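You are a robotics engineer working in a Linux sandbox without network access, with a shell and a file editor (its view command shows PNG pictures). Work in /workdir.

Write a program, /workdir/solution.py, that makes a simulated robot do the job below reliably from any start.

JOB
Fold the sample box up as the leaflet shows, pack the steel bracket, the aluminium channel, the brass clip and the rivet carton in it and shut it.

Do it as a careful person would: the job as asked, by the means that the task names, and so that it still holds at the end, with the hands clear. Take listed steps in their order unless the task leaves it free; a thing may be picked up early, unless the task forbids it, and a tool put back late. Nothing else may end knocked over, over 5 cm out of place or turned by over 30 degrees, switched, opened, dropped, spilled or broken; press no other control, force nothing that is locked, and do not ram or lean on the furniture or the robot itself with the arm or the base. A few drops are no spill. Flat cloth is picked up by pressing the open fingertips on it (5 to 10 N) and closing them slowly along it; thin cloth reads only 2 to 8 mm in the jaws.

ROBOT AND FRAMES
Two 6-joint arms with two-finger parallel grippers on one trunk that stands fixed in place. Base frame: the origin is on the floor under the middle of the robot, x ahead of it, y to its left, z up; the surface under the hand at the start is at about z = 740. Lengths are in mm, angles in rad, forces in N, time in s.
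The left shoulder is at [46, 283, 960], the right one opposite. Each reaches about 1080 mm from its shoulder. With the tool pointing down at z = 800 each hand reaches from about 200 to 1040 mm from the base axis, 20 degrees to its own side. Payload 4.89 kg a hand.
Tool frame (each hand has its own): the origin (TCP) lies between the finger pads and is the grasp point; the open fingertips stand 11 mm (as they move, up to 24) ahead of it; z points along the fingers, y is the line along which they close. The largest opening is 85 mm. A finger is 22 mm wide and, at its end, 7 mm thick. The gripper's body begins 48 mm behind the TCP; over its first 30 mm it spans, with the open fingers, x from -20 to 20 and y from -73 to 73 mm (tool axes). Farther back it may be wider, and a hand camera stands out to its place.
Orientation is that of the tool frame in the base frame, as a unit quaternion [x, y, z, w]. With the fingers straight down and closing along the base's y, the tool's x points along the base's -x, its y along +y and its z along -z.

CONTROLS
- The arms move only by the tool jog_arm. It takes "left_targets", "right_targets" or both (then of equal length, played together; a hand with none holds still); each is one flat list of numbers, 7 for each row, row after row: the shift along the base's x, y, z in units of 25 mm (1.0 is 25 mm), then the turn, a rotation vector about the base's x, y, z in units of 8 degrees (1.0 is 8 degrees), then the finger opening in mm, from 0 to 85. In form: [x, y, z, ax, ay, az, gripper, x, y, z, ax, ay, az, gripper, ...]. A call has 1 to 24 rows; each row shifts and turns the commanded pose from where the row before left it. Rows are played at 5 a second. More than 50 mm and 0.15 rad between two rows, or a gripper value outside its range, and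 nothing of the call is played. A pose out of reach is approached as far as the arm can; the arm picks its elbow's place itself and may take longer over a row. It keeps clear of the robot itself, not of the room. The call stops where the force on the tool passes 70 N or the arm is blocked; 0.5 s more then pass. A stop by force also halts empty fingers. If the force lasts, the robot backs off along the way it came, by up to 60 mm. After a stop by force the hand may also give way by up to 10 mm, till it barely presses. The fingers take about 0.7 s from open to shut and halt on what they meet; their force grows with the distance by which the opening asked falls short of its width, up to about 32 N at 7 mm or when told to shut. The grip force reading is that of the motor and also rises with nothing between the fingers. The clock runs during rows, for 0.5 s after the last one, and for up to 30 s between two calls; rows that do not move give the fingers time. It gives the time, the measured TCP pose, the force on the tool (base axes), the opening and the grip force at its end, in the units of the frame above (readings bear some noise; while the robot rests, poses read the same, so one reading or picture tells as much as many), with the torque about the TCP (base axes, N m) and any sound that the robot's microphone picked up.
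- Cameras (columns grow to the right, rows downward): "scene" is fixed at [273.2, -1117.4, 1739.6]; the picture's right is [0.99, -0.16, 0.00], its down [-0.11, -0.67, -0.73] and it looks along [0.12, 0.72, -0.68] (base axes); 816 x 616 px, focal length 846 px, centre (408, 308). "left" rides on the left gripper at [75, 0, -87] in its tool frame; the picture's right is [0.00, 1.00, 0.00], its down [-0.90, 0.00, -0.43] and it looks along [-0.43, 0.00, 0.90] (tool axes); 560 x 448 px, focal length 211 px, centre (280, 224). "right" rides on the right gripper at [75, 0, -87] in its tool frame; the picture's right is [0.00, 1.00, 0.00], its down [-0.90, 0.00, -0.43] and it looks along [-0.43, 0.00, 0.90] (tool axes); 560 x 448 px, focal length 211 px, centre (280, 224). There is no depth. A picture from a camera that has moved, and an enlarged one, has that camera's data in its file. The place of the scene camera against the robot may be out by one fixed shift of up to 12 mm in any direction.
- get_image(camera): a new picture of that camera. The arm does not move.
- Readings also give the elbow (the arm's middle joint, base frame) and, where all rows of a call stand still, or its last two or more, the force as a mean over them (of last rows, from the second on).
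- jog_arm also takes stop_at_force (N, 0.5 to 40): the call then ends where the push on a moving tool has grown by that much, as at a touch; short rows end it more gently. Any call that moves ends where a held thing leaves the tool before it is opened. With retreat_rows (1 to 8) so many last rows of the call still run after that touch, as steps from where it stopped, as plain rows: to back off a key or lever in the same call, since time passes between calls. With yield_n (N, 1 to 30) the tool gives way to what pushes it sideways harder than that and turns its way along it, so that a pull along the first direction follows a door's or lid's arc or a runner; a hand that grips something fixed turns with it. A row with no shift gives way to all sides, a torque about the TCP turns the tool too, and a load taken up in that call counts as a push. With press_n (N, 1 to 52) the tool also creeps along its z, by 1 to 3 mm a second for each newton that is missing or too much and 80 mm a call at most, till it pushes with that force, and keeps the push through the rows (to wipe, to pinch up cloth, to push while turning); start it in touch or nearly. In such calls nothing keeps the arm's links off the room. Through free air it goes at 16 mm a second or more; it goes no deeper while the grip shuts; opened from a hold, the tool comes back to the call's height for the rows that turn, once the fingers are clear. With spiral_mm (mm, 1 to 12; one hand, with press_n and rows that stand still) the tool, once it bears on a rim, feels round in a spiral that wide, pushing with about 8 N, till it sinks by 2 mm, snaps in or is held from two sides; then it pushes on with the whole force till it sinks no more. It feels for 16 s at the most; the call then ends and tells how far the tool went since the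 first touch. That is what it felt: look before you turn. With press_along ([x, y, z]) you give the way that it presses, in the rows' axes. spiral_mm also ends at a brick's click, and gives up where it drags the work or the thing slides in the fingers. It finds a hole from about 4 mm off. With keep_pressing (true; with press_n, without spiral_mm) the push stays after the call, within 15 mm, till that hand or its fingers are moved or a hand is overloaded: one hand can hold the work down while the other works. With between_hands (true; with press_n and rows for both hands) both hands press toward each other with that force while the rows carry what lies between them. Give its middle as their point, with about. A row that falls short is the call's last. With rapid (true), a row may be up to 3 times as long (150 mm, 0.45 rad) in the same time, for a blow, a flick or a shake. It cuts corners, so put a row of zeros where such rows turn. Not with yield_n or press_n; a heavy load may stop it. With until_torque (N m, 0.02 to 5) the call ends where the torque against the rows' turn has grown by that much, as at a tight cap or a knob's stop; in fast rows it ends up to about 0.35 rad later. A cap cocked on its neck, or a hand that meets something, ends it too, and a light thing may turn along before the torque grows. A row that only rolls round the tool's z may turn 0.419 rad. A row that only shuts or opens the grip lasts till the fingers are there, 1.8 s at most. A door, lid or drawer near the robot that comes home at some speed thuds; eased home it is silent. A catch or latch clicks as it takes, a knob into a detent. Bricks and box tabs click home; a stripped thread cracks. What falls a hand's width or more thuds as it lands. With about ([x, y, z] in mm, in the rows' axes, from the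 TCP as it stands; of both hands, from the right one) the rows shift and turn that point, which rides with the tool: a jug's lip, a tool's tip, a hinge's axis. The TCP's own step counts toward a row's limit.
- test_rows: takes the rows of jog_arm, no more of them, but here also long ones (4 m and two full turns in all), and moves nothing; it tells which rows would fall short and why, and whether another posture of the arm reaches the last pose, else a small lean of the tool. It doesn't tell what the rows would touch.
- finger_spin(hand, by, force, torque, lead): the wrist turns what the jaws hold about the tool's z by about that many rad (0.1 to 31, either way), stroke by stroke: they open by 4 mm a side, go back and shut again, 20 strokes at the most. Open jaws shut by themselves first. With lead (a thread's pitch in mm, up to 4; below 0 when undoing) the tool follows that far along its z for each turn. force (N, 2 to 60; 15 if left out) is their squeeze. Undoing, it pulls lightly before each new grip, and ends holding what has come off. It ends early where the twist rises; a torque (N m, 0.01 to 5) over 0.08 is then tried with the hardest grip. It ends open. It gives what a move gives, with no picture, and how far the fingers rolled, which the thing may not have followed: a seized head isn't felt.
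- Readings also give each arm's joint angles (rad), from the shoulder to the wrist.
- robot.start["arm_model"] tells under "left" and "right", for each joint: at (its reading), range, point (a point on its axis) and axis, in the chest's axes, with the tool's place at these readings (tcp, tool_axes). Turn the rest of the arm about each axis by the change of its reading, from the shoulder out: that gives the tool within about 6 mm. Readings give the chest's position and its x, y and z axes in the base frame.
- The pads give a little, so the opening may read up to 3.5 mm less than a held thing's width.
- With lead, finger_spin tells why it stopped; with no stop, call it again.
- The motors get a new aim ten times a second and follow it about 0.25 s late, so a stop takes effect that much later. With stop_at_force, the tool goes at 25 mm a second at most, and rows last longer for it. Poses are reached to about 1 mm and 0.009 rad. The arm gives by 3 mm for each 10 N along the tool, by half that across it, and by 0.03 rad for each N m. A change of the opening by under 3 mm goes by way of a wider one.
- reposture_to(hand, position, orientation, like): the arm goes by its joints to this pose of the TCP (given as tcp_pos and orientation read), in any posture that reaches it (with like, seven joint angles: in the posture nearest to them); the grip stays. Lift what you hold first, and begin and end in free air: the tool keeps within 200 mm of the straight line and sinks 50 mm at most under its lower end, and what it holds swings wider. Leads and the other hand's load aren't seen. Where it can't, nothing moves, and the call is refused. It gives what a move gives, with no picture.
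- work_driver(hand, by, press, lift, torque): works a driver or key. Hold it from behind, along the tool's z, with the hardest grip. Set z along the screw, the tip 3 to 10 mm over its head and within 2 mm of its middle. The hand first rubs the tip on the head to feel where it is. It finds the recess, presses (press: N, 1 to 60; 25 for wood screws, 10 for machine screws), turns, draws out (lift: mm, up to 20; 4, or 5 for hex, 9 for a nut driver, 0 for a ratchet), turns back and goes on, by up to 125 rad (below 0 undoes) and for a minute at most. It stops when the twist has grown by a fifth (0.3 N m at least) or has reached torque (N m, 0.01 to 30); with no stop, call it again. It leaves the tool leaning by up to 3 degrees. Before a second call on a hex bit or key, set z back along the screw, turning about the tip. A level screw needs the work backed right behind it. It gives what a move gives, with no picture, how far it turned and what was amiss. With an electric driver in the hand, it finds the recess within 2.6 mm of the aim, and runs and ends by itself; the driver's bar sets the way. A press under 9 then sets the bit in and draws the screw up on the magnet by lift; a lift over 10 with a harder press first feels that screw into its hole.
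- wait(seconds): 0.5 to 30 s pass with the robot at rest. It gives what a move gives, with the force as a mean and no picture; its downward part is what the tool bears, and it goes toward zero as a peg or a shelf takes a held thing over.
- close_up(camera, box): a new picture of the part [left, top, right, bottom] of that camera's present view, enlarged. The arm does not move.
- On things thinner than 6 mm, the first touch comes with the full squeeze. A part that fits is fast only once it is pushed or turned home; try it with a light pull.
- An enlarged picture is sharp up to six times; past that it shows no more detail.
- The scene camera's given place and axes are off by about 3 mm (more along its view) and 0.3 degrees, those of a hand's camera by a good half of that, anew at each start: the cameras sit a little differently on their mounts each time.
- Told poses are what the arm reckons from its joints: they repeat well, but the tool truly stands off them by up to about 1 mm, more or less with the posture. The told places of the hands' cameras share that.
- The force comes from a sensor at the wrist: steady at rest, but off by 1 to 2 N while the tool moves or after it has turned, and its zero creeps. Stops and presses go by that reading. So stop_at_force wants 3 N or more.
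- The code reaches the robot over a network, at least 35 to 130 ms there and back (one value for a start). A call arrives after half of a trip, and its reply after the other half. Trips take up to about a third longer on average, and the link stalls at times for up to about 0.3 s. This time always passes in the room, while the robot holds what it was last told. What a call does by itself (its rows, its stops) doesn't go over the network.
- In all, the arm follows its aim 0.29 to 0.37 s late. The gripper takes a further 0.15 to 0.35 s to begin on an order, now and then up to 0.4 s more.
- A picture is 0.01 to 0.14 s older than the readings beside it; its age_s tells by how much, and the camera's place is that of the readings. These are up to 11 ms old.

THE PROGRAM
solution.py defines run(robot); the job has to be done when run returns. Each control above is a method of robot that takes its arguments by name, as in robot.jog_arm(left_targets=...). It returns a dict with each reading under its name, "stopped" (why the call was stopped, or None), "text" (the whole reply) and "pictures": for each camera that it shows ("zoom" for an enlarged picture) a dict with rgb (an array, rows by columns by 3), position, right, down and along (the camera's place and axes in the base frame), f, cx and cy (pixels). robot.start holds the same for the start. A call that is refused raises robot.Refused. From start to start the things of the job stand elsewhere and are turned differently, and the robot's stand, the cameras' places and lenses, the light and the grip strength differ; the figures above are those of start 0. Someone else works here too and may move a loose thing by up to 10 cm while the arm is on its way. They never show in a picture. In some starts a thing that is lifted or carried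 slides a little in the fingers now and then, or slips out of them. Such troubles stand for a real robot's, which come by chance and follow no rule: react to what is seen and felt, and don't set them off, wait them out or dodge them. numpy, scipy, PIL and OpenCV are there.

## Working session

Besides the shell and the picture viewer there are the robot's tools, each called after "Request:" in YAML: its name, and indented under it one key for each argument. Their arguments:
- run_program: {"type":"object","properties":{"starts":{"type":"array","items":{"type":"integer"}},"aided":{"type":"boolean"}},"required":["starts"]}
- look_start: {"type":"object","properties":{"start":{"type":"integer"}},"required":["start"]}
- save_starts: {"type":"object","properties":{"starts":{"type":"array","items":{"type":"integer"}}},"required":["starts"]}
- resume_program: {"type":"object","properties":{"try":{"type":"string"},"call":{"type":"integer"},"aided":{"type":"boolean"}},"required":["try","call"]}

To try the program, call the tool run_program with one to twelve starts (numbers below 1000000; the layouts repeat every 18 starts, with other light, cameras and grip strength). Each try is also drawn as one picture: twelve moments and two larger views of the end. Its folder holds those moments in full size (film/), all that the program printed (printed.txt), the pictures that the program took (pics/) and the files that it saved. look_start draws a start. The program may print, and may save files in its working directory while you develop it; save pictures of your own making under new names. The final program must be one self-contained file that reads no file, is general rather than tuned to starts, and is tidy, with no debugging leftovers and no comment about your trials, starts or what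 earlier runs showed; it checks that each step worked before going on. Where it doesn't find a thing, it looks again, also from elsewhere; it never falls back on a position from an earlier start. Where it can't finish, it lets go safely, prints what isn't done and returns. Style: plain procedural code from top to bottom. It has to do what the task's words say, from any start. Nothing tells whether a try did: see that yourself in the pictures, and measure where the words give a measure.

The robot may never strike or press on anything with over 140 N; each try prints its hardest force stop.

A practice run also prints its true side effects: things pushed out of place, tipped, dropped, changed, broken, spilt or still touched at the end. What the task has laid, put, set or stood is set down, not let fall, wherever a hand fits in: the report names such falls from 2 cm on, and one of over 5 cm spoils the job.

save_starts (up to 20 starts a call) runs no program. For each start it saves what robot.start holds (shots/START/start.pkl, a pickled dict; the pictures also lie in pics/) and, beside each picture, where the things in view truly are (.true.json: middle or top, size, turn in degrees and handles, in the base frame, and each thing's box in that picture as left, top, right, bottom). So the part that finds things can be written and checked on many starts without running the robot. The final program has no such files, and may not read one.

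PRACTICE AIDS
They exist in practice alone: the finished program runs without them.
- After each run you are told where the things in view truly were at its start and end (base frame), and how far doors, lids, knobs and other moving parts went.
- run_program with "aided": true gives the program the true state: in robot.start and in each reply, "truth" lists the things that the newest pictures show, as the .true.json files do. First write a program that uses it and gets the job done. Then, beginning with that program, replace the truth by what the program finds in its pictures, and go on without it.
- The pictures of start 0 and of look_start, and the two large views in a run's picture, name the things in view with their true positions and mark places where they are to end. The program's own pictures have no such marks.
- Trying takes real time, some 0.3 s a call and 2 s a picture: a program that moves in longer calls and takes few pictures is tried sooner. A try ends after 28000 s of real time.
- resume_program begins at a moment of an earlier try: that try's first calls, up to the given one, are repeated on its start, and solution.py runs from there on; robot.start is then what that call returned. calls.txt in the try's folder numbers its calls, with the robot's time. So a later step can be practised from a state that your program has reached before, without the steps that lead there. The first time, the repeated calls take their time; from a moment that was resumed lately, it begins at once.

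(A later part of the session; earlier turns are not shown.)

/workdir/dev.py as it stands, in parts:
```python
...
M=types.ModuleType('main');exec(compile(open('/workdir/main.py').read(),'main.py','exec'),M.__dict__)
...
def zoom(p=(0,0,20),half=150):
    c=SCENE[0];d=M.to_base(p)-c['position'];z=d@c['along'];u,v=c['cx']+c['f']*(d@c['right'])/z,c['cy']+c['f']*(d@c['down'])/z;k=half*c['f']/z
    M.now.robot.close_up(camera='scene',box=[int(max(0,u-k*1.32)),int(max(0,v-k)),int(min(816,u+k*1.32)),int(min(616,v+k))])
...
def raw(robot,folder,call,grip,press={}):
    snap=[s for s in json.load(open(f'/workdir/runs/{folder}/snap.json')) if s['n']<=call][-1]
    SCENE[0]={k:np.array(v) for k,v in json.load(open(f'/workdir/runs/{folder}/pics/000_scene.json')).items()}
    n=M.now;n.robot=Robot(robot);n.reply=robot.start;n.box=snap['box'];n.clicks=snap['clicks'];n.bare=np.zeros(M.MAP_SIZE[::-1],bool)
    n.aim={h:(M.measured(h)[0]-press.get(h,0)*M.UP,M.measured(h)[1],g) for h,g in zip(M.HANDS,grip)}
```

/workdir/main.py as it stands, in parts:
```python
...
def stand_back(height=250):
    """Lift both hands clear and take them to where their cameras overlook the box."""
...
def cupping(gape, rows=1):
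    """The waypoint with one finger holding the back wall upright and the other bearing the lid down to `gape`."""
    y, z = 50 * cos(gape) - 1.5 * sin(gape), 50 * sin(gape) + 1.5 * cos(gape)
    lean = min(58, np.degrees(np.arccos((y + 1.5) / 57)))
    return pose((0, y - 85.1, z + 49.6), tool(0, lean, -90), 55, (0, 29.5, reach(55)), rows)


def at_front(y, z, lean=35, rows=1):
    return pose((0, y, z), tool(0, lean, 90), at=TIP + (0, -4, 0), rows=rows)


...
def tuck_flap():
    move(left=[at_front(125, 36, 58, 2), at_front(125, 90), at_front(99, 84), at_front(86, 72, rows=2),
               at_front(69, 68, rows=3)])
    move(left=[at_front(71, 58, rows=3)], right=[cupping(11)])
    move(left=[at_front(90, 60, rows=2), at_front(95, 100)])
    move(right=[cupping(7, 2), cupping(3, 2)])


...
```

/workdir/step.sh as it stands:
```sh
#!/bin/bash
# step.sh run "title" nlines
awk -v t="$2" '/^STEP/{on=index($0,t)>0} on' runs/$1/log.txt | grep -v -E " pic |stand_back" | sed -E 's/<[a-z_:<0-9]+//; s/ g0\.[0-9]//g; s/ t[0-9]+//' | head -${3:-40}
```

Request:
run_program:
  starts: [19,30,31,23,24,26,27,29]
  aided: true

```text
start 19: the program ran to its end; ended at 751 s after 387 calls; force stops 0; side effects: none; picture: runs/048_start19/film.png
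truly, at the start (base frame, mm): sample box middle [351.0, -284.0, 741.0], turned 174.0 degrees; steel bracket middle [305.0, -54.0, 749.0], turned -7.0 degrees; sample box inside top [351.0, -286.0, 743.0], turned 174.0 degrees; aluminium channel middle [389.0, 143.0, 749.0], turned 31.0 degrees; brass clip middle [547.0, 145.0, 749.0], turned -164.0 degrees; rivet carton middle [320.0, 29.0, 749.0], turned -79.0 degrees; box leaflet middle [668.0, -340.0, 873.0], turned -82.0 degrees; sample box left side middle [456.0, -295.0, 741.0], turned to 0.0 degrees (shut 90.0, open 0.0); sample box left front ear middle [468.0, -184.0, 741.0], turned to -0.0 degrees (shut 90.0, open 0.0); sample box left back ear middle [444.0, -405.0, 741.0], turned to 0.0 degrees (shut 90.0, open 0.0); sample box front wall middle [363.0, -174.0, 741.0], turned to -0.0 degrees (shut 90.0, open 0.0); sample box wall top middle [366.0, -147.0, 741.0], turned to -0.0 degrees (shut 90.0, open 0.0); sample box left lid wing middle [423.0, -513.0, 741.0], turned to 0.0 degrees (shut 90.0, open 0.0); sample box back wall middle [339.0, -394.0, 741.0], turned to -0.0 degrees (shut 90.0, open 0.0); sample box inner wall middle [368.0, -120.0, 741.0], turned to 0.0 degrees (shut 90.0, open 0.0); sample box lid middle [328.0, -499.0, 741.0], turned to 0.0 degrees (shut 90.0, open 0.0)
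truly, at the end (base frame, mm): sample box middle [410.0, -297.0, 741.0], turned -168.0 degrees; steel bracket middle [455.0, -318.0, 752.0], turned -78.0 degrees; sample box inside top [410.0, -299.0, 743.0], turned -168.0 degrees; aluminium channel middle [389.0, 143.0, 749.0], turned 31.0 degrees; brass clip middle [547.0, 145.0, 749.0], turned -164.0 degrees; rivet carton middle [320.0, 29.0, 749.0], turned -79.0 degrees; sample box lid flap middle [471.0, -587.0, 815.0], turned to 56.5 degrees (shut 90.0, open 0.0); sample box left lid wing middle [527.0, -487.0, 793.0], turned to 94.9 degrees (shut 90.0, open 0.0); sample box wall top middle [392.0, -216.0, 789.0], turned to 93.2 degrees (shut 90.0, open 0.0); sample box lid middle [454.0, -505.0, 774.0], turned to 3.6 degrees (shut 90.0, open 0.0); sample box front wall middle [391.0, -212.0, 766.0], turned to 89.4 degrees (shut 90.0, open 0.0); sample box inner wall middle [393.0, -219.0, 765.0], turned to 85.9 degrees (shut 90.0, open 0.0); sample box right lid wing middle [380.0, -518.0, 793.0], turned to 95.1 degrees (shut 90.0, open 0.0); sample box right front ear middle [342.0, -226.0, 765.0], turned to 89.6 degrees (shut 90.0, open 0.0); sample box left side middle [489.0, -280.0, 766.0], turned to 90.6 degrees (shut 90.0, open 0.0); sample box left back ear middle [480.0, -365.0, 765.0], turned to 95.2 degrees (shut 90.0, open 0.0)
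truly, parts that move: sample box left side turns from 90 (shut) to 0 (open) degrees: 0 at the start, 0 to 158 on the way, 90.6 at the end; sample box left front ear turns from 90 (shut) to 0 (open) degrees: -0 at the start, -69.6 to 166.7 on the way, 89.6 at the end; sample box left back ear turns from 90 (shut) to 0 (open) degrees: 0 at the start, -69.6 to 169.5 on the way, 95.2 at the end; sample box front wall turns from 90 (shut) to 0 (open) degrees: -0 at the start, -0 to 90.6 on the way, 89.4 at the end; sample box wall top turns from 90 (shut) to 0 (open) degrees: -0 at the start, -0 to 98 on the way, 93.2 at the end; sample box left lid wing turns from 90 (shut) to 0 (open) degrees: 0 at the start, 0 to 169.3 on the way, 94.9 at the end; sample box back wall turns from 90 (shut) to 0 (open) degrees: -0 at the start, -0.2 to 13.3 on the way, 12.2 at the end; sample box inner wall turns from 90 (shut) to 0 (open) degrees: 0 at the start, 0 to 110 on the way, 85.9 at the end
Setback while trying to pack the aluminium channel: the aluminium channel is not to be seen
Setback while trying to pack the aluminium channel: the aluminium channel is not to be seen
Setback while trying to pack the aluminium channel: the aluminium channel is not to be seen
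Setback while trying to pack the aluminium channel: the aluminium channel is not to be seen
Stopped: could not pack the aluminium channel. Not done: pack the aluminium channel, pack the brass clip, pack the rivet carton, check the contents, shut the box

start 30: the program ran to its end; ended at 641 s after 316 calls; force stops 0; side effects: none; picture: runs/048_start30/film.png
truly, at the start (base frame, mm): sample box middle [496.0, -86.0, 741.0], turned 153.0 degrees; steel bracket middle [710.0, 73.0, 749.0], turned 49.0 degrees; sample box inside top [495.0, -87.0, 743.0], turned 153.0 degrees; aluminium channel middle [491.0, 165.0, 749.0], turned -107.0 degrees; brass clip middle [621.0, 127.0, 749.0], turned 37.0 degrees; rivet carton middle [395.0, 229.0, 749.0], turned -101.0 degrees; box leaflet middle [785.0, -222.0, 873.0], turned -94.0 degrees; sample box left back ear middle [541.0, -232.0, 741.0], turned to 0.0 degrees (shut 90.0, open 0.0); sample box left side middle [590.0, -133.0, 741.0], turned to 0.0 degrees (shut 90.0, open 0.0); sample box left lid wing middle [483.0, -325.0, 741.0], turned to 0.0 degrees (shut 90.0, open 0.0); sample box back wall middle [446.0, -185.0, 741.0], turned to -0.0 degrees (shut 90.0, open 0.0); sample box left front ear middle [641.0, -32.0, 741.0], turned to -0.0 degrees (shut 90.0, open 0.0); sample box lid middle [399.0, -279.0, 741.0], turned to 0.0 degrees (shut 90.0, open 0.0); sample box front wall middle [545.0, 13.0, 741.0], turned to -0.0 degrees (shut 90.0, open 0.0); sample box wall top middle [558.0, 38.0, 741.0], turned to -0.0 degrees (shut 90.0, open 0.0); sample box right back ear middle [352.0, -137.0, 741.0], turned to 0.0 degrees (shut 90.0, open 0.0)
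truly, at the end (base frame, mm): sample box inside top [500.0, -137.0, 743.0], turned 176.0 degrees; sample box wall top middle [505.0, -52.0, 789.0], turned to 92.7 degrees (shut 90.0, open 0.0); sample box lid flap middle [504.0, -60.0, 770.0], turned to 87.5 degrees (shut 90.0, open 0.0); sample box front wall middle [505.0, -48.0, 766.0], turned to 89.4 degrees (shut 90.0, open 0.0); sample box inner wall middle [505.0, -56.0, 766.0], turned to 86.4 degrees (shut 90.0, open 0.0); sample box lid middle [499.0, -142.0, 789.0], turned to 92.2 degrees (shut 90.0, open 0.0); sample box left lid wing middle [575.0, -143.0, 771.0], turned to 94.8 degrees (shut 90.0, open 0.0); sample box left side middle [581.0, -140.0, 766.0], turned to 90.5 degrees (shut 90.0, open 0.0); sample box back wall middle [494.0, -222.0, 766.0], turned to 87.8 degrees (shut 90.0, open 0.0); sample box right lid wing middle [424.0, -134.0, 771.0], turned to 95.8 degrees (shut 90.0, open 0.0); sample box right side middle [419.0, -130.0, 766.0], turned to 91.6 degrees (shut 90.0, open 0.0); box leaflet middle [785.0, -222.0, 873.0], turned -94.0 degrees
truly, parts that move: sample box left back ear turns from 90 (shut) to 0 (open) degrees: 0 at the start, -68.5 to 171 on the way, 93.9 at the end; sample box left side turns from 90 (shut) to 0 (open) degrees: 0 at the start, 0 to 157.7 on the way, 90.5 at the end; sample box left lid wing turns from 90 (shut) to 0 (open) degrees: 0 at the start, 0 to 168.2 on the way, 94.8 at the end; sample box back wall turns from 90 (shut) to 0 (open) degrees: -0 at the start, -0.2 to 90.8 on the way, 87.8 at the end; sample box left front ear turns from 90 (shut) to 0 (open) degrees: -0 at the start, -68.5 to 165.1 on the way, 89.6 at the end; sample box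 lid turns from 90 (shut) to 0 (open) degrees: 0 at the start, -0.3 to 92.2 on the way, 92.2 at the end; sample box front wall turns from 90 (shut) to 0 (open) degrees: -0 at the start, -0 to 90.6 on the way, 89.4 at the end; sample box wall top turns from 90 (shut) to 0 (open) degrees: -0 at the start, -0 to 97.9 on the way, 92.7 at the end
The box is folded, packed and shut.

start 31: the program ran to its end; ended at 614 s after 313 calls; force stops 0; side effects: none; picture: runs/048_start31/film.png
truly, at the start (base frame, mm): sample box middle [434.0, -122.0, 741.0], turned -178.0 degrees; steel bracket middle [321.0, 127.0, 749.0], turned 119.0 degrees; sample box inside top [434.0, -123.0, 743.0], turned -178.0 degrees; aluminium channel middle [243.0, -61.0, 749.0], turned -163.0 degrees; brass clip middle [246.0, 258.0, 749.0], turned -22.0 degrees; rivet carton middle [448.0, 151.0, 749.0], turned -168.0 degrees; box leaflet middle [745.0, -90.0, 873.0], turned -93.0 degrees; sample box left back ear middle [542.0, -229.0, 741.0], turned to 0.0 degrees (shut 90.0, open 0.0); sample box left lid wing middle [536.0, -338.0, 741.0], turned to 0.0 degrees (shut 90.0, open 0.0); sample box left side middle [539.0, -119.0, 741.0], turned to 0.0 degrees (shut 90.0, open 0.0); sample box back wall middle [437.0, -232.0, 741.0], turned to -0.0 degrees (shut 90.0, open 0.0); sample box inner wall middle [429.0, 43.0, 741.0], turned to 0.0 degrees (shut 90.0, open 0.0); sample box lid middle [440.0, -338.0, 741.0], turned to 0.0 degrees (shut 90.0, open 0.0); sample box left front ear middle [536.0, -6.0, 741.0], turned to -0.0 degrees (shut 90.0, open 0.0); sample box wall top middle [430.0, 16.0, 741.0], turned to -0.0 degrees (shut 90.0, open 0.0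); sample box front wall middle [431.0, -11.0, 741.0], turned to -0.0 degrees (shut 90.0, open 0.0)
truly, at the end (base frame, mm): sample box inside top [459.0, -126.0, 743.0], turned -174.0 degrees; sample box wall top middle [450.0, -41.0, 789.0], turned to 93.3 degrees (shut 90.0, open 0.0); sample box lid flap middle [451.0, -49.0, 770.0], turned to 86.9 degrees (shut 90.0, open 0.0); sample box front wall middle [449.0, -38.0, 766.0], turned to 89.4 degrees (shut 90.0, open 0.0); sample box inner wall middle [450.0, -45.0, 765.0], turned to 85.9 degrees (shut 90.0, open 0.0); sample box lid middle [459.0, -131.0, 789.0], turned to 92.7 degrees (shut 90.0, open 0.0); sample box left lid wing middle [534.0, -120.0, 771.0], turned to 93.7 degrees (shut 90.0, open 0.0); sample box left side middle [539.0, -116.0, 766.0], turned to 90.6 degrees (shut 90.0, open 0.0); sample box back wall middle [468.0, -211.0, 766.0], turned to 87.4 degrees (shut 90.0, open 0.0); sample box right lid wing middle [384.0, -136.0, 771.0], turned to 94.0 degrees (shut 90.0, open 0.0); sample box right side middle [378.0, -132.0, 766.0], turned to 90.5 degrees (shut 90.0, open 0.0); box leaflet middle [745.0, -90.0, 873.0], turned -93.0 degrees
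truly, parts that move: sample box left back ear turns from 90 (shut) to 0 (open) degrees: 0 at the start, -67.7 to 172 on the way, 89.4 at the end; sample box left lid wing turns from 90 (shut) to 0 (open) degrees: 0 at the start, 0 to 168.2 on the way, 93.7 at the end; sample box left side turns from 90 (shut) to 0 (open) degrees: 0 at the start, 0 to 157.5 on the way, 90.6 at the end; sample box back wall turns from 90 (shut) to 0 (open) degrees: -0 at the start, -0.2 to 90.7 on the way, 87.4 at the end; sample box inner wall turns from 90 (shut) to 0 (open) degrees: 0 at the start, 0 to 109.9 on the way, 85.9 at the end; sample box lid turns from 90 (shut) to 0 (open) degrees: 0 at the start, -1.8 to 92.7 on the way, 92.7 at the end; sample box left front ear turns from 90 (shut) to 0 (open) degrees: -0 at the start, -67.7 to 165.6 on the way, 89.6 at the end; sample box wall top turns from 90 (shut) to 0 (open) degrees: -0 at the start, -0 to 97.6 on the way, 93.3 at the end
The box is folded, packed and shut.

start 23: the program ran to its end; ended at 643 s after 341 calls; force stops 0; side effects: none; picture: runs/048_start23/film.png
truly, at the start (base frame, mm): sample box middle [511.0, -214.0, 741.0], turned 174.0 degrees; steel bracket middle [479.0, 193.0, 749.0], turned 113.0 degrees; sample box inside top [511.0, -216.0, 743.0], turned 174.0 degrees; aluminium channel middle [618.0, 146.0, 749.0], turned -40.0 degrees; brass clip middle [485.0, 53.0, 749.0], turned 32.0 degrees; rivet carton middle [619.0, 14.0, 749.0], turned -84.0 degrees; sample box left side middle [616.0, -225.0, 741.0], turned to 0.0 degrees (shut 90.0, open 0.0); sample box left back ear middle [605.0, -334.0, 741.0], turned to 0.0 degrees (shut 90.0, open 0.0);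 box leaflet middle [811.0, -304.0, 873.0], turned -104.0 degrees; sample box back wall middle [500.0, -324.0, 741.0], turned to -0.0 degrees (shut 90.0, open 0.0); sample box left front ear middle [627.0, -113.0, 741.0], turned to -0.0 degrees (shut 90.0, open 0.0); sample box front wall middle [522.0, -104.0, 741.0], turned to -0.0 degrees (shut 90.0, open 0.0); sample box inner wall middle [527.0, -50.0, 741.0], turned to 0.0 degrees (shut 90.0, open 0.0); sample box wall top middle [525.0, -77.0, 741.0], turned to -0.0 degrees (shut 90.0, open 0.0); sample box right side middle [406.0, -204.0, 741.0], turned to 0.0 degrees (shut 90.0, open 0.0); sample box left lid wing middle [584.0, -442.0, 741.0], turned to 0.0 degrees (shut 90.0, open 0.0)
truly, at the end (base frame, mm): sample box middle [508.0, -187.0, 741.0], turned 173.0 degrees; steel bracket middle [545.0, -217.0, 752.0], turned 83.0 degrees; sample box inside top [508.0, -188.0, 743.0], turned 173.0 degrees; aluminium channel middle [475.0, -213.0, 752.0], turned -97.0 degrees; brass clip middle [485.0, 53.0, 749.0], turned 32.0 degrees; rivet carton middle [619.0, 14.0, 749.0], turned -84.0 degrees; sample box lid flap middle [475.0, -481.0, 814.0], turned to 59.6 degrees (shut 90.0, open 0.0); sample box left lid wing middle [559.0, -404.0, 793.0], turned to 94.6 degrees (shut 90.0, open 0.0); sample box wall top middle [518.0, -104.0, 790.0], turned to 89.1 degrees (shut 90.0, open 0.0); sample box lid middle [484.0, -397.0, 774.0], turned to 1.7 degrees (shut 90.0, open 0.0); sample box right lid wing middle [409.0, -387.0, 793.0], turned to 94.8 degrees (shut 90.0, open 0.0); sample box front wall middle [518.0, -101.0, 766.0], turned to 89.4 degrees (shut 90.0, open 0.0); sample box inner wall middle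 [517.0, -108.0, 766.0], turned to 90.0 degrees (shut 90.0, open 0.0); sample box right front ear middle [466.0, -98.0, 765.0], turned to 89.6 degrees (shut 90.0, open 0.0); sample box left side middle [589.0, -196.0, 766.0], turned to 90.7 degrees (shut 90.0, open 0.0); sample box left back ear middle [553.0, -273.0, 765.0], turned to 96.0 degrees (shut 90.0, open 0.0)
truly, parts that move: sample box left side turns from 90 (shut) to 0 (open) degrees: 0 at the start, 0 to 157.1 on the way, 90.7 at the end; sample box left back ear turns from 90 (shut) to 0 (open) degrees: 0 at the start, -66.6 to 170.8 on the way, 96 at the end; sample box back wall turns from 90 (shut) to 0 (open) degrees: -0 at the start, -0.2 to 90.7 on the way, 13.5 at the end; sample box left front ear turns from 90 (shut) to 0 (open) degrees: -0 at the start, -66.6 to 167.7 on the way, 89.6 at the end; sample box front wall turns from 90 (shut) to 0 (open) degrees: -0 at the start, -0 to 90.6 on the way, 89.4 at the end; sample box inner wall turns from 90 (shut) to 0 (open) degrees: 0 at the start, 0 to 110.5 on the way, 90 at the end; sample box wall top turns from 90 (shut) to 0 (open) degrees: -0 at the start, -0 to 98.1 on the way, 89.1 at the end; sample box right side turns from 90 (shut) to 0 (open) degrees: 0 at the start, -0.1 to 158.4 on the way, 91.5 at the end
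Setback while trying to pack the brass clip: the brass clip is not to be seen
Setback while trying to pack the brass clip: the brass clip is not to be seen
Setback while trying to pack the brass clip: the brass clip is not to be seen
Setback while trying to pack the brass clip: the brass clip is not to be seen
Stopped: could not pack the brass clip. Not done: pack the brass clip, pack the rivet carton, check the contents, shut the box

start 24: the program ran to its end; ended at 613 s after 312 calls; force stops 0; side effects: none; picture: runs/048_start24/film.png
truly, at the start (base frame, mm): sample box middle [519.0, -273.0, 741.0], turned 173.0 degrees; steel bracket middle [495.0, 95.0, 749.0], turned -110.0 degrees; sample box inside top [519.0, -275.0, 743.0], turned 173.0 degrees; aluminium channel middle [382.0, 69.0, 749.0], turned 96.0 degrees; brass clip middle [579.0, -5.0, 749.0], turned -91.0 degrees; rivet carton middle [677.0, -1.0, 749.0], turned -19.0 degrees; sample box left back ear middle [611.0, -395.0, 741.0], turned to 0.0 degrees (shut 90.0, open 0.0); box leaflet middle [815.0, -361.0, 873.0], turned -100.0 degrees; sample box left side middle [624.0, -286.0, 741.0], turned to 0.0 degrees (shut 90.0, open 0.0); sample box back wall middle [506.0, -383.0, 741.0], turned to -0.0 degrees (shut 90.0, open 0.0); sample box left lid wing middle [588.0, -502.0, 741.0], turned to 0.0 degrees (shut 90.0, open 0.0); sample box left front ear middle [637.0, -174.0, 741.0], turned to -0.0 degrees (shut 90.0, open 0.0); sample box lid middle [493.0, -488.0, 741.0], turned to 0.0 degrees (shut 90.0, open 0.0); sample box front wall middle [532.0, -163.0, 741.0], turned to -0.0 degrees (shut 90.0, open 0.0); sample box right back ear middle [401.0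, -370.0, 741.0], turned to 0.0 degrees (shut 90.0, open 0.0); sample box right side middle [414.0, -260.0, 741.0], turned to 0.0 degrees (shut 90.0, open 0.0)
truly, at the end (base frame, mm): sample box inside top [505.0, -223.0, 743.0], turned -178.0 degrees; sample box wall top middle [502.0, -138.0, 789.0], turned to 91.3 degrees (shut 90.0, open 0.0); sample box lid flap middle [502.0, -146.0, 770.0], turned to 87.4 degrees (shut 90.0, open 0.0); sample box front wall middle [502.0, -135.0, 766.0], turned to 89.4 degrees (shut 90.0, open 0.0); sample box inner wall middle [502.0, -142.0, 766.0], turned to 87.9 degrees (shut 90.0, open 0.0); sample box lid middle [506.0, -229.0, 790.0], turned to 92.2 degrees (shut 90.0, open 0.0); sample box left lid wing middle [581.0, -222.0, 771.0], turned to 94.8 degrees (shut 90.0, open 0.0); sample box left side middle [587.0, -218.0, 766.0], turned to 90.3 degrees (shut 90.0, open 0.0); sample box back wall middle [509.0, -309.0, 766.0], turned to 87.7 degrees (shut 90.0, open 0.0); sample box right lid wing middle [430.0, -229.0, 771.0], turned to 94.8 degrees (shut 90.0, open 0.0); sample box right side middle [425.0, -225.0, 766.0], turned to 91.6 degrees (shut 90.0, open 0.0); box leaflet middle [815.0, -361.0, 873.0], turned -100.0 degrees
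truly, parts that move: sample box left back ear turns from 90 (shut) to 0 (open) degrees: 0 at the start, -68 to 170.6 on the way, 92.8 at the end; sample box left side turns from 90 (shut) to 0 (open) degrees: 0 at the start, 0 to 157.6 on the way, 90.3 at the end; sample box back wall turns from 90 (shut) to 0 (open) degrees: -0 at the start, -0.3 to 90.7 on the way, 87.7 at the end; sample box left lid wing turns from 90 (shut) to 0 (open) degrees: 0 at the start, 0 to 169.1 on the way, 94.8 at the end; sample box left front ear turns from 90 (shut) to 0 (open) degrees: -0 at the start, -68.1 to 168.2 on the way, 89.6 at the end; sample box lid turns from 90 (shut) to 0 (open) degrees: 0 at the start, -0.2 to 92.2 on the way, 92.2 at the end; sample box front wall turns from 90 (shut) to 0 (open) degrees: -0 at the start, -0 to 90.6 on the way, 89.4 at the end; sample box right back ear turns from 90 (shut) to 0 (open) degrees: 0 at the start, -72.9 to 172 on the way, 94.2 at the end
Setback while trying to pack the steel bracket: the steel bracket is not in the fingers
The box is folded, packed and shut.

start 26: the program ran to its end; ended at 632 s after 335 calls; force stops 0; side effects: none; picture: runs/048_start26/film.png
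truly, at the start (base frame, mm): sample box middle [442.0, -80.0, 741.0], turned 179.0 degrees; steel bracket middle [354.0, 162.0, 749.0], turned -57.0 degrees; sample box inside top [442.0, -82.0, 743.0], turned 179.0 degrees; aluminium channel middle [527.0, 266.0, 749.0], turned -173.0 degrees; brass clip middle [541.0, 198.0, 749.0], turned -150.0 degrees; rivet carton middle [327.0, 260.0, 749.0], turned -30.0 degrees; sample box left side middle [548.0, -83.0, 741.0], turned to 0.0 degrees (shut 90.0, open 0.0); sample box left front ear middle [550.0, 30.0, 741.0], turned to -0.0 degrees (shut 90.0, open 0.0); sample box left back ear middle [545.0, -193.0, 741.0], turned to 0.0 degrees (shut 90.0, open 0.0); box leaflet middle [745.0, -234.0, 873.0], turned -105.0 degrees; sample box front wall middle [445.0, 30.0, 741.0], turned to -0.0 degrees (shut 90.0, open 0.0); sample box back wall middle [439.0, -191.0, 741.0], turned to -0.0 degrees (shut 90.0, open 0.0); sample box wall top middle [445.0, 58.0, 741.0], turned to -0.0 degrees (shut 90.0, open 0.0); sample box inner wall middle [446.0, 85.0, 741.0], turned to 0.0 degrees (shut 90.0, open 0.0); sample box right side middle [336.0, -78.0, 741.0], turned to 0.0 degrees (shut 90.0, open 0.0); sample box left lid wing middle [532.0, -302.0, 741.0], turned to 0.0 degrees (shut 90.0, open 0.0)
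truly, at the end (base frame, mm): sample box middle [455.0, -41.0, 741.0], turned 174.0 degrees; steel bracket middle [489.0, -74.0, 752.0], turned -96.0 degrees; sample box inside top [455.0, -43.0, 743.0], turned 174.0 degrees; aluminium channel middle [418.0, -72.0, 752.0], turned -96.0 degrees; brass clip middle [497.0, -8.0, 752.0], turned 169.0 degrees; rivet carton middle [427.0, -10.0, 752.0], turned -6.0 degrees; sample box lid flap middle [446.0, -128.0, 955.0], turned to 26.4 degrees (shut 90.0, open 0.0); sample box lid middle [444.0, -149.0, 858.0], turned to 49.9 degrees (shut 90.0, open 0.0); sample box left lid wing middle [521.0, -138.0, 859.0], turned to 94.3 degrees (shut 90.0, open 0.0); sample box wall top middle [464.0, 42.0, 789.0], turned to 93.3 degrees (shut 90.0, open 0.0); sample box right lid wing middle [371.0, -123.0, 859.0], turned to 95.3 degrees (shut 90.0, open 0.0); sample box front wall middle [464.0, 45.0, 766.0], turned to 89.4 degrees (shut 90.0, open 0.0); sample box inner wall middle [463.0, 38.0, 765.0], turned to 85.8 degrees (shut 90.0, open 0.0); sample box left side middle [536.0, -49.0, 766.0], turned to 91.3 degrees (shut 90.0, open 0.0); sample box back wall middle [445.0, -143.0, 759.0], turned to 47.4 degrees (shut 90.0, open 0.0); sample box left back ear middle [501.0, -129.0, 765.0], turned to 90.5 degrees (shut 90.0, open 0.0)
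truly, parts that move: sample box left side turns from 90 (shut) to 0 (open) degrees: 0 at the start, 0 to 157.8 on the way, 91.3 at the end; sample box left front ear turns from 90 (shut) to 0 (open) degrees: -0 at the start, -68.9 to 166.5 on the way, 89.6 at the end; sample box left back ear turns from 90 (shut) to 0 (open) degrees: 0 at the start, -68.8 to 170.7 on the way, 90.5 at the end; sample box front wall turns from 90 (shut) to 0 (open) degrees: -0 at the start, -0 to 90.5 on the way, 89.4 at the end; sample box back wall turns from 90 (shut) to 0 (open) degrees: -0 at the start, -0.2 to 90.7 on the way, 47.4 at the end; sample box wall top turns from 90 (shut) to 0 (open) degrees: -0 at the start, -0 to 97.6 on the way, 93.3 at the end; sample box inner wall turns from 90 (shut) to 0 (open) degrees: 0 at the start, 0 to 110.6 on the way, 85.8 at the end; sample box right side turns from 90 (shut) to 0 (open) degrees: 0 at the start, 0 to 158.4 on the way, 91.5 at the end
Setback while trying to pack the steel bracket: the steel bracket is not in the fingers
Could not shut the box yet.
Setback while trying to shut the box: the box has been moved
Setback while trying to shut the box: the box has been moved
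Setback while trying to shut the box: the box has been moved
Stopped: could not shut the box. Not done: shut the box

start 27: the program ran to its end; ended at 585 s after 302 calls; force stops 0; side effects: none; picture: runs/048_start27/film.png
truly, at the start (base frame, mm): sample box middle [430.0, -210.0, 741.0], turned -147.0 degrees; steel bracket middle [578.0, 30.0, 749.0], turned -106.0 degrees; sample box inside top [431.0, -212.0, 743.0], turned -147.0 degrees; aluminium channel middle [353.0, 173.0, 749.0], turned -65.0 degrees; brass clip middle [506.0, 150.0, 749.0], turned 36.0 degrees; rivet carton middle [411.0, 84.0, 749.0], turned 171.0 degrees; sample box back wall middle [490.0, -303.0, 741.0], turned to -0.0 degrees (shut 90.0, open 0.0); sample box left back ear middle [579.0, -245.0, 741.0], turned to 0.0 degrees (shut 90.0, open 0.0); sample box left side middle [519.0, -153.0, 741.0], turned to 0.0 degrees (shut 90.0, open 0.0); sample box right back ear middle [402.0, -360.0, 741.0], turned to 0.0 degrees (shut 90.0, open 0.0); sample box lid middle [548.0, -391.0, 741.0], turned to 0.0 degrees (shut 90.0, open 0.0); sample box left lid wing middle [630.0, -342.0, 741.0], turned to 0.0 degrees (shut 90.0, open 0.0); sample box right side middle [341.0, -268.0, 741.0], turned to 0.0 degrees (shut 90.0, open 0.0); sample box left front ear middle [457.0, -58.0, 741.0], turned to -0.0 degrees (shut 90.0, open 0.0); sample box front wall middle [370.0, -117.0, 741.0], turned to -0.0 degrees (shut 90.0, open 0.0); sample box right lid wing middle [470.0, -446.0, 741.0], turned to 0.0 degrees (shut 90.0, open 0.0)
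truly, at the end (base frame, mm): sample box inside top [468.0, -192.0, 743.0], turned -175.0 degrees; sample box wall top middle [460.0, -107.0, 789.0], turned to 93.3 degrees (shut 90.0, open 0.0); sample box lid flap middle [461.0, -116.0, 771.0], turned to 87.5 degrees (shut 90.0, open 0.0); sample box front wall middle [460.0, -104.0, 766.0], turned to 89.4 degrees (shut 90.0, open 0.0); sample box inner wall middle [461.0, -111.0, 765.0], turned to 85.9 degrees (shut 90.0, open 0.0); sample box lid middle [468.0, -197.0, 790.0], turned to 92.1 degrees (shut 90.0, open 0.0); sample box left lid wing middle [543.0, -188.0, 771.0], turned to 94.5 degrees (shut 90.0, open 0.0); sample box left side middle [548.0, -184.0, 766.0], turned to 90.6 degrees (shut 90.0, open 0.0); sample box back wall middle [475.0, -278.0, 766.0], turned to 87.6 degrees (shut 90.0, open 0.0); sample box right lid wing middle [393.0, -201.0, 771.0], turned to 95.4 degrees (shut 90.0, open 0.0); sample box right side middle [387.0, -198.0, 766.0], turned to 90.8 degrees (shut 90.0, open 0.0); box leaflet middle [775.0, -130.0, 873.0], turned -94.0 degrees
truly, parts that move: sample box back wall turns from 90 (shut) to 0 (open) degrees: -0 at the start, -0.2 to 90.8 on the way, 87.6 at the end; sample box left back ear turns from 90 (shut) to 0 (open) degrees: 0 at the start, -68.5 to 171.3 on the way, 92.7 at the end; sample box left side turns from 90 (shut) to 0 (open) degrees: 0 at the start, 0 to 157.7 on the way, 90.6 at the end; sample box right back ear turns from 90 (shut) to 0 (open) degrees: 0 at the start, -72.2 to 172 on the way, 93 at the end; sample box lid turns from 90 (shut) to 0 (open) degrees: 0 at the start, -0.3 to 92.1 on the way, 92.1 at the end; sample box left lid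 wing turns from 90 (shut) to 0 (open) degrees: 0 at the start, 0 to 169 on the way, 94.5 at the end; sample box right side turns from 90 (shut) to 0 (open) degrees: 0 at the start, -0.1 to 158.8 on the way, 90.8 at the end; sample box left front ear turns from 90 (shut) to 0 (open) degrees: -0 at the start, -68.6 to 168.2 on the way, 89.6 at the end
The box is folded, packed and shut.

start 29: the program ran to its end; ended at 756 s after 397 calls; force stops 2, the hardest at 70 N; side effects: none; picture: runs/048_start29/film.png
truly, at the start (base frame, mm): sample box middle [360.0, -126.0, 741.0], turned 179.0 degrees; steel bracket middle [235.0, 87.0, 749.0], turned 15.0 degrees; sample box inside top [360.0, -127.0, 743.0], turned 179.0 degrees; aluminium channel middle [300.0, 259.0, 749.0], turned 23.0 degrees; brass clip middle [338.0, 188.0, 749.0], turned -140.0 degrees; rivet carton middle [420.0, 226.0, 749.0], turned 143.0 degrees; box leaflet middle [717.0, -172.0, 873.0], turned -103.0 degrees; sample box left side middle [466.0, -128.0, 741.0], turned to 0.0 degrees (shut 90.0, open 0.0); sample box left front ear middle [468.0, -16.0, 741.0], turned to -0.0 degrees (shut 90.0, open 0.0); sample box left back ear middle [463.0, -239.0, 741.0], turned to 0.0 degrees (shut 90.0, open 0.0); sample box front wall middle [363.0, -15.0, 741.0], turned to -0.0 degrees (shut 90.0, open 0.0); sample box back wall middle [357.0, -236.0, 741.0], turned to -0.0 degrees (shut 90.0, open 0.0); sample box left lid wing middle [450.0, -348.0, 741.0], turned to 0.0 degrees (shut 90.0, open 0.0); sample box wall top middle [364.0, 12.0, 741.0], turned to -0.0 degrees (shut 90.0, open 0.0); sample box inner wall middle [364.0, 39.0, 741.0], turned to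 0.0 degrees (shut 90.0, open 0.0)
truly, at the end (base frame, mm): sample box inside top [451.0, -81.0, 743.0], turned -174.0 degrees; sample box wall top middle [443.0, 4.0, 789.0], turned to 93.0 degrees (shut 90.0, open 0.0); sample box lid flap middle [444.0, -4.0, 769.0], turned to 86.9 degrees (shut 90.0, open 0.0); sample box front wall middle [443.0, 8.0, 766.0], turned to 89.4 degrees (shut 90.0, open 0.0); sample box inner wall middle [444.0, 0.0, 765.0], turned to 86.2 degrees (shut 90.0, open 0.0); sample box lid middle [452.0, -86.0, 789.0], turned to 92.7 degrees (shut 90.0, open 0.0); sample box left lid wing middle [527.0, -76.0, 771.0], turned to 94.9 degrees (shut 90.0, open 0.0); sample box left side middle [532.0, -71.0, 766.0], turned to 90.8 degrees (shut 90.0, open 0.0); sample box back wall middle [460.0, -166.0, 766.0], turned to 87.5 degrees (shut 90.0, open 0.0); sample box right lid wing middle [376.0, -90.0, 771.0], turned to 94.4 degrees (shut 90.0, open 0.0); sample box right side middle [371.0, -87.0, 766.0], turned to 91.4 degrees (shut 90.0, open 0.0); box leaflet middle [717.0, -172.0, 873.0], turned -103.0 degrees
truly, parts that move: sample box left side turns from 90 (shut) to 0 (open) degrees: 0 at the start, 0 to 158 on the way, 90.8 at the end; sample box left front ear turns from 90 (shut) to 0 (open) degrees: -0 at the start, -69.4 to 166.6 on the way, 89.6 at the end; sample box left back ear turns from 90 (shut) to 0 (open) degrees: 0 at the start, -69.4 to 170.9 on the way, 90.7 at the end; sample box front wall turns from 90 (shut) to 0 (open) degrees: -0 at the start, -0 to 90.6 on the way, 89.4 at the end; sample box back wall turns from 90 (shut) to 0 (open) degrees: -0 at the start, -0.2 to 90.7 on the way, 87.5 at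 the end; sample box left lid wing turns from 90 (shut) to 0 (open) degrees: 0 at the start, 0 to 169.6 on the way, 94.9 at the end; sample box wall top turns from 90 (shut) to 0 (open) degrees: -0 at the start, -0 to 97.7 on the way, 93 at the end; sample box inner wall turns from 90 (shut) to 0 (open) degrees: 0 at the start, 0 to 111 on the way, 86.2 at the end
Setback while trying to fold in the near wing: stopped in row 1 (right hand): the force on the tool passed its limit at 70 N (the readings are from after the stop); the commanded pose is now the measured one
Setback while trying to fold in the near wing: stopped in row 3 (right hand): the force on the tool passed its limit at 70 N (the readings are from after the stop); the commanded pose is now the measured one
Setback while trying to pack the brass clip: the brass clip is not to be seen
Setback while trying to pack the brass clip: the brass clip is not to be seen
The box is folded, packed and shut.
```

```bash
cd /workdir; ./step.sh 048_start19 "back wall" 60 | cut -c1-170; grep -A1 "pic scene" runs/048*/log.txt | grep " T" | cut -c1-150
```

```text
STEP 186 fold up the back wall
187 grip_flap:707 r(48.6,-335.4,95.2) e(0.6,1.6,1.9) F(0.4,-0.5,0.0) g46.4
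190 grip_flap:709 r(48.6,-349.6,25.5) e(0.6,2.0,0.8) F(0.1,-0.4,0.0) g46.4
191 grip_flap:710 r(49.0,-311.5,12.3) e(1.1,2.5,1.0) F(0.2,-0.6,-0.1) g6.0
192 grip_flap:711 r(48.8,-312.6,14.6) e(0.8,2.9,1.9) F(0.4,1.9,4.1) g4.4
193 hold_side_wall:726 l(-80.3,18.8,51.9) e(1.1,-1.1,10.7) F(-1.4,-4.5,30.1)
194 raise_back:733 r(48.3,-16.1,225.6) e(0.2,4.6,4.5) F(0.2,0.9,5.5) g3.2
195 raise_back:734 l(-80.0,18.6,51.9) e(1.4,-1.2,10.7) F(1.0,-5.8,30.2) r(48.2,-16.4,225.4) e(0.2,4.3,4.3) F(0.4,1.2,5.4) g3.2
   T  near side=92; flap=24; near back ear=96; lid=20;
197 raise_back:735 r(48.6,-310.3,34.0) e(0.6,3.5,1.5) F(1.6,2.9,0.2) g3.2
198 release_flap:720 r(48.0,-321.3,117.2) e(0.0,2.5,1.6) F(0.7,-0.6,-1.3) g24.0
199 release_flap:721 r(47.7,-321.2,222.2) e(-0.3,2.5,2.3) F(0.4,-0.2,-0.8) g24.0
   T  flap=30; lid=4;
SURVEY 202 box(426,-132,-11.1) err(1.8,-0.3,-0.1) tilt0 far front ear:95/90 far back ear:90/96 near front ear:95/90 near back ear:90/96 front wall:94/89 inner wall:90/86
runs/048_start19/log.txt-   T  near side=92; flap=24; near back ear=96; lid=20;
runs/048_start23/log.txt-   T  flap=21; lid=17; back wall=91;
runs/048_start24/log.txt-   T  flap=22; lid=17; back wall=91;
runs/048_start26/log.txt-   T  flap=21; lid=17; back wall=91;
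runs/048_start27/log.txt-   T  flap=23; near back ear=98; lid=16; back wall=91;
runs/048_start29/log.txt-   T  flap=23; near back ear=96; lid=24;
runs/048_start30/log.txt-   T  flap=24; near back ear=97; lid=15; back wall=91;
runs/048_start31/log.txt-   T  flap=25; near back ear=97; lid=15; back wall=91;
```

```bash
cd /workdir && ./step.sh 048_start26 "shut the" 40 | cut -c1-200; ./step.sh 048_start27 "shut the" 40 | cut -c1-200
```

```text
STEP 294 shut the box
295 lower_lid:876 r(-0.1,-369.6,220.3) e(-0.0,0.3,0.2) F(-0.0,1.3,-0.3)
298 hold_side_wall:726 l(-81.9,19.7,52.2) e(-0.6,-0.0,10.9) F(-4.1,-0.5,31.6)
299 lower_lid:879 r(0.1,-275.9,10.7) e(0.1,-0.0,0.2) F(-0.7,1.4,0.0)
300 lower_lid:880 r(-0.5,-251.2,93.0) e(-0.5,0.6,0.0) F(-1.1,0.9,-0.3)
301 lower_lid:881 r(-0.9,-104.4,73.4) e(-0.9,-0.5,0.1) F(-0.5,0.2,0.8) g55.7
302 lower_lid:883 r(-0.1,-69.8,64.6) e(-0.1,-0.4,0.5) F(0.3,-1.5,0.6) g55.7
303 lower_lid:884 r(-0.0,-170.2,43.7) e(-0.0,0.4,-0.4) F(-0.7,1.4,0.2) g55.1
304 lower_lid:885 l(-0.2,91.0,32.3) e(-0.3,0.4,-0.3) F(0.4,0.4,0.0)
305 lower_lid:887 r(0.1,-109.6,73.0) e(0.1,-0.5,0.1) F(-0.9,0.3,-0.7) g55.1
306 lower_lid:888 r(0.4,-60.7,46.9) e(0.3,-0.2,0.8) F(-0.1,-0.4,1.3) g55.7
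307 tuck_flap:892 l(-0.3,73.5,65.8) e(-0.4,1.2,0.1) F(-0.4,4.4,0.3)
308 tuck_flap:894 l(-0.1,75.1,55.6) e(-0.1,0.7,-0.1) F(0.5,2.3,-0.9) r(0.5,-61.7,44.3) e(0.5,-1.5,1.4) F(-1.1,-2.8,5.4) g56.0
309 tuck_flap:895 l(-0.4,98.1,97.7) e(-0.4,-0.3,0.0) F(-0.0,-0.6,-1.1)
310 tuck_flap:896 r(0.1,-59.8,38.5) e(0.1,0.0,1.6) F(-1.4,0.9,4.8) g56.0
311 shut:908 l(-0.5,57.8,55.4) e(-0.5,-0.4,2.1) F(-1.2,-1.1,5.4)
313 shut:911 l(40.2,120.3,226.4) e(0.1,0.2,0.4) F(-0.0,-0.5,0.0) g84.7 r(40.0,-229.9,226.2) e(-0.1,0.0,0.2) F(-0.2,0.6,0.3) g85.3
   T  flap=26; lid=50; back wall=47; far back ear=90;
SURVEY 316 box(455,-45,-6.3) err(-0.3,-4.4,-0.3) tilt0 inner wall:90/86 flap:90/26 lid:40/50 back wall:58/47 far wing:90/94 near wing:90/95
SAY Could not shut the box yet.
317 lower_lid:876 r(-0.2,-370.3,220.7) e(-0.3,-0.2,0.7) F(-0.3,0.6,-0.2)
SAY Setback while trying to shut the box: the box has been moved
SURVEY 322 box(454,-46,-6.8) err(-0.6,-4.9,-0.8) tilt0 inner wall:90/86 flap:90/26 lid:40/50 back wall:58/47 far wing:90/94 near wing:90/95
323 lower_lid:876 r(0.4,-370.0,220.0) e(0.3,-0.0,0.0) F(0.2,-0.1,-0.2)
SAY Setback while trying to shut the box: the box has been moved
SURVEY 328 box(454,-46,-6.9) err(-0.6,-4.9,-0.9) tilt0 inner wall:90/86 flap:90/26 lid:40/50 back wall:58/47 far wing:90/94 near wing:90/95
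329 lower_lid:876 r(0.3,-369.3,220.3) e(0.4,0.7,0.3) F(-0.3,1.2,0.1)
SAY Setback while trying to shut the box: the box has been moved
SURVEY 334 box(454,-46,-6.8) err(-0.6,-4.9,-0.8) tilt0 inner wall:90/86 flap:90/26 lid:40/50 back wall:58/47 far wing:90/94 near wing:90/95
SAY Stopped: could not shut the box. Not done: shut the box
STEP 280 shut the box
281 lower_lid:876 r(0.2,-370.2,219.6) e(0.1,-0.2,-0.4) F(-0.6,-0.9,-1.9)
284 hold_side_wall:726 l(-81.9,20.1,51.9) e(-0.4,0.3,10.6) F(-6.4,2.8,21.3)
285 lower_lid:879 r(-0.0,-275.6,10.2) e(-0.2,0.3,-0.3) F(-1.1,-2.9,-2.2)
286 lower_lid:880 r(-0.1,-251.6,93.1) e(-0.3,0.1,0.1) F(-1.0,-2.7,-2.8)
287 lower_lid:881 r(-0.3,-104.0,73.2) e(-0.2,-0.1,-0.0) F(-1.5,-3.8,-2.0) g55.2
288 lower_lid:883 r(-0.0,-69.9,64.7) e(-0.0,-0.4,0.7) F(-1.8,-5.3,-1.8) g55.2
289 lower_lid:884 r(-0.7,-170.7,43.8) e(-0.7,-0.0,-0.2) F(-1.1,-2.5,-2.0) g55.2
290 lower_lid:885 l(0.0,91.3,32.6) e(0.0,0.7,-0.0) F(-4.5,1.8,-1.4)
291 lower_lid:887 r(-0.4,-109.2,72.3) e(-0.4,-0.1,-0.6) F(-1.0,-3.5,-2.9) g55.2
292 lower_lid:888 r(-0.4,-60.7,46.4) e(-0.5,-0.2,0.4) F(0.3,-2.4,-0.2) g55.2
293 tuck_flap:892 l(0.5,74.0,66.1) e(0.5,1.7,0.4) F(-1.7,5.8,-1.0)
294 tuck_flap:894 l(0.7,75.3,55.7) e(0.7,0.9,0.0) F(-1.9,5.1,-1.5) r(0.2,-61.6,44.2) e(0.1,-1.3,1.4) F(-1.7,-6.1,4.3) g55.6
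295 tuck_flap:895 l(0.4,98.7,97.5) e(0.4,0.4,-0.2) F(-2.6,1.2,-1.6)
296 tuck_flap:896 r(0.5,-60.4,38.2) e(0.3,-0.6,1.3) F(0.3,-2.6,1.3) g55.6
297 shut:908 l(0.7,58.7,53.2) e(0.8,0.4,0.0) F(-2.6,1.2,-0.6)
299 shut:911 l(40.2,120.9,225.9) e(0.1,0.9,-0.1) F(0.1,0.5,-0.4) g85.2 r(40.1,-229.7,226.1) e(-0.1,0.2,0.1) F(-0.3,0.2,-1.4) g85.2
   T  flap=88; lid=92; back wall=88; far back ear=93;
SURVEY 302 box(468,-190,5.1) err(1.1,1.4,0.1) tilt0 near back ear:90/98 inner wall:90/86 far wing:90/95 near wing:90/96
SAY The box is folded, packed and shut.
```

```bash
cd /workdir && for s in 26 27 24 29 30 31; do echo == $s; grep -E "^SURVEY" runs/048_start$s/log.txt | awk -v n=$(grep "^STEP.*shut" runs/048_start$s/log.txt | cut -d' ' -f2) '$2<=n' | tail -1 | cut -c1-220; grep -o "flap=[0-9]*" runs/048_start$s/log.txt | tr '\n' ' '; echo; ./step.sh 048_start$s "shut the" 40 | grep -E "tuck_flap|shut:908" | cut -c1-160; done; sed -n '300,312p' runs/048_start26/calls.txt | cut -c1-100
```

```text
== 26
SURVEY 236 box(454,-43,-6.0) err(-0.1,-2.4,0.0) tilt0 far front ear:105/90 far back ear:100/94 near front ear:95/90 inner wall:90/86 flap:61/56
flap=31 flap=21 flap=31 flap=56 flap=26 
307 tuck_flap:892 l(-0.3,73.5,65.8) e(-0.4,1.2,0.1) F(-0.4,4.4,0.3)
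308 tuck_flap:894 l(-0.1,75.1,55.6) e(-0.1,0.7,-0.1) F(0.5,2.3,-0.9) r(0.5,-61.7,44.3) e(0.5,-1.5,1.4) F(-1.1,-2.8,5.4) g56.0
309 tuck_flap:895 l(-0.4,98.1,97.7) e(-0.4,-0.3,0.0) F(-0.0,-0.6,-1.1)
310 tuck_flap:896 r(0.1,-59.8,38.5) e(0.1,0.0,1.6) F(-1.4,0.9,4.8) g56.0
311 shut:908 l(-0.5,57.8,55.4) e(-0.5,-0.4,2.1) F(-1.2,-1.1,5.4)
== 27
SURVEY 222 box(470,-193,5.1) err(1.6,1.9,0.1) tilt0 far front ear:95/90 near back ear:90/98 front wall:94/89 inner wall:90/86
flap=31 flap=23 flap=31 flap=59 flap=88 
293 tuck_flap:892 l(0.5,74.0,66.1) e(0.5,1.7,0.4) F(-1.7,5.8,-1.0)
294 tuck_flap:894 l(0.7,75.3,55.7) e(0.7,0.9,0.0) F(-1.9,5.1,-1.5) r(0.2,-61.6,44.2) e(0.1,-1.3,1.4) F(-1.7,-6.1,4.3) g55.6
295 tuck_flap:895 l(0.4,98.7,97.5) e(0.4,0.4,-0.2) F(-2.6,1.2,-1.6)
296 tuck_flap:896 r(0.5,-60.4,38.2) e(0.3,-0.6,1.3) F(0.3,-2.6,1.3) g55.6
297 shut:908 l(0.7,58.7,53.2) e(0.8,0.4,0.0) F(-2.6,1.2,-0.6)
== 24
SURVEY 232 box(507,-224,2.1) err(1.8,0.6,-0.9) tilt0 far front ear:95/90 near front ear:95/90
flap=30 flap=22 flap=31 flap=57 flap=87 
303 tuck_flap:892 l(0.5,73.5,66.3) e(0.4,1.2,0.6) F(-1.3,6.1,1.1)
304 tuck_flap:894 l(0.4,74.8,55.5) e(0.4,0.5,-0.2) F(-1.1,4.6,0.3) r(0.5,-61.7,44.8) e(0.5,-1.4,2.0) F(0.9,-2.4,4.8) g55.4
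305 tuck_flap:895 l(-0.0,98.7,97.9) e(-0.1,0.5,0.1) F(-1.7,1.6,0.4)
306 tuck_flap:896 r(0.2,-59.9,37.4) e(0.1,-0.1,0.5) F(-0.2,-0.3,2.8) g55.1
307 shut:908 l(0.7,58.4,53.7) e(0.7,0.1,0.4) F(-1.4,1.3,1.4)
== 29
SURVEY 331 box(450,-82,5.4) err(-1.3,0.7,-0.6) tilt0 far front ear:95/90 far back ear:100/96 near front ear:95/90 inner wall:90/86 lid:-3/6 back wall:17/10
flap=31 flap=23 flap=31 flap=59 flap=87 
388 tuck_flap:892 l(0.1,73.1,65.1) e(0.0,0.7,-0.6) F(-0.8,4.6,0.6)
389 tuck_flap:894 l(0.0,75.2,55.5) e(-0.1,0.9,-0.2) F(0.4,3.5,-0.1) r(0.6,-61.4,44.1) e(0.6,-1.2,1.3) F(-2.3,-1.8,6.6) g56.3
390 tuck_flap:895 l(0.1,98.5,97.4) e(0.0,0.2,-0.3) F(-1.0,0.4,-0.4)
391 tuck_flap:896 r(0.7,-59.8,38.0) e(0.6,0.0,1.1) F(-0.9,-0.3,4.5) g56.1
392 shut:908 l(-0.2,58.2,52.7) e(-0.3,-0.1,-0.5) F(-0.7,0.5,0.3)
== 30
SURVEY 234 box(500,-138,-3.6) err(0.1,-1.4,0.4) tilt0 flap:66/59 far front ear:95/90 far side:94/90 near front ear:95/90
flap=30 flap=24 flap=31 flap=59 flap=88 
307 tuck_flap:892 l(1.1,73.2,66.1) e(1.1,0.9,0.4) F(0.6,3.5,0.9)
308 tuck_flap:894 l(0.6,75.1,55.1) e(0.6,0.7,-0.6) F(1.6,2.8,0.0) r(0.3,-61.4,44.7) e(0.3,-1.2,1.8) F(0.1,-4.6,3.9) g55.6
309 tuck_flap:895 l(0.2,98.3,97.5) e(0.2,-0.0,-0.2) F(1.3,-1.8,0.4)
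310 tuck_flap:896 r(0.2,-59.5,38.3) e(0.2,0.3,1.4) F(0.1,-2.0,3.4) g55.6
311 shut:908 l(1.3,57.9,53.3) e(1.2,-0.4,0.1) F(1.2,-0.9,1.4)
== 31
SURVEY 232 box(458,-127,6.0) err(0.2,0.4,0.0) tilt0 far front ear:100/90 near front ear:95/90 near back ear:90/97 front wall:94/89 inner wall:90/86 lid:6/-1 back wall:10/17
flap=30 flap=25 flap=31 flap=58 flap=87 
303 tuck_flap:892 l(-0.2,73.2,65.5) e(-0.1,0.9,-0.2) F(-1.4,4.5,-0.4)
304 tuck_flap:894 l(-0.3,74.7,55.2) e(-0.3,0.4,-0.5) F(-0.8,3.6,-0.7) r(-0.8,-61.8,43.7) e(-0.8,-1.6,0.9) F(-0.0,-5.2,4.1) g56.8
305 tuck_flap:895 l(-0.6,98.4,97.0) e(-0.6,0.2,-0.7) F(-0.7,0.6,-0.6)
306 tuck_flap:896 r(-0.6,-59.9,39.7) e(-0.7,-0.3,2.7) F(0.3,-1.4,1.9) g55.1
307 tuck_flap:896 l(0.4,98.1,97.5) e(0.4,-0.2,-0.2) F(-0.8,-0.3,-0.8) r(0.1,-59.9,38.1) e(0.1,-0.2,1.2) F(1.0,-1.1,3.0) g55.1
308 shut:908 l(0.3,58.0,53.2) e(0.3,-0.3,0.0) F(-0.6,0.4,0.9)
300 551.5 s jog_arm
301 553.8 s jog_arm
302 555.5 s jog_arm
303 557.1 s jog_arm
304 560.0 s jog_arm
305 561.5 s jog_arm
306 564.5 s jog_arm
307 567.4 s jog_arm
308 569.3 s jog_arm
309 571.3 s jog_arm
310 572.8 s jog_arm
311 574.9 s jog_arm
312 577.6 s jog_arm
```

```bash
cd /workdir && cat > solution.py <<'E'
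import sys; sys.path.insert(0,'/workdir')
from dev import *
def run(robot):
    raw(robot,'048_start26',305,(0,55))
    mv=M.move
    def move(**k): mv(**k);M.zoom((0,50,50),90)
    M.move=move
    M.move(right=[M.cupping(g) for g in (90, 80, 70, 62, 55, 48, 41, 34, 27, 21, 16)])
    M.tuck_flap()
    M.move(left=[M.at_front(55, 110), M.at_front(55, 66, rows=3), M.at_front(55, 55.5, rows=3)])
    M.stand_back()
E
```

```text
(no output)
```

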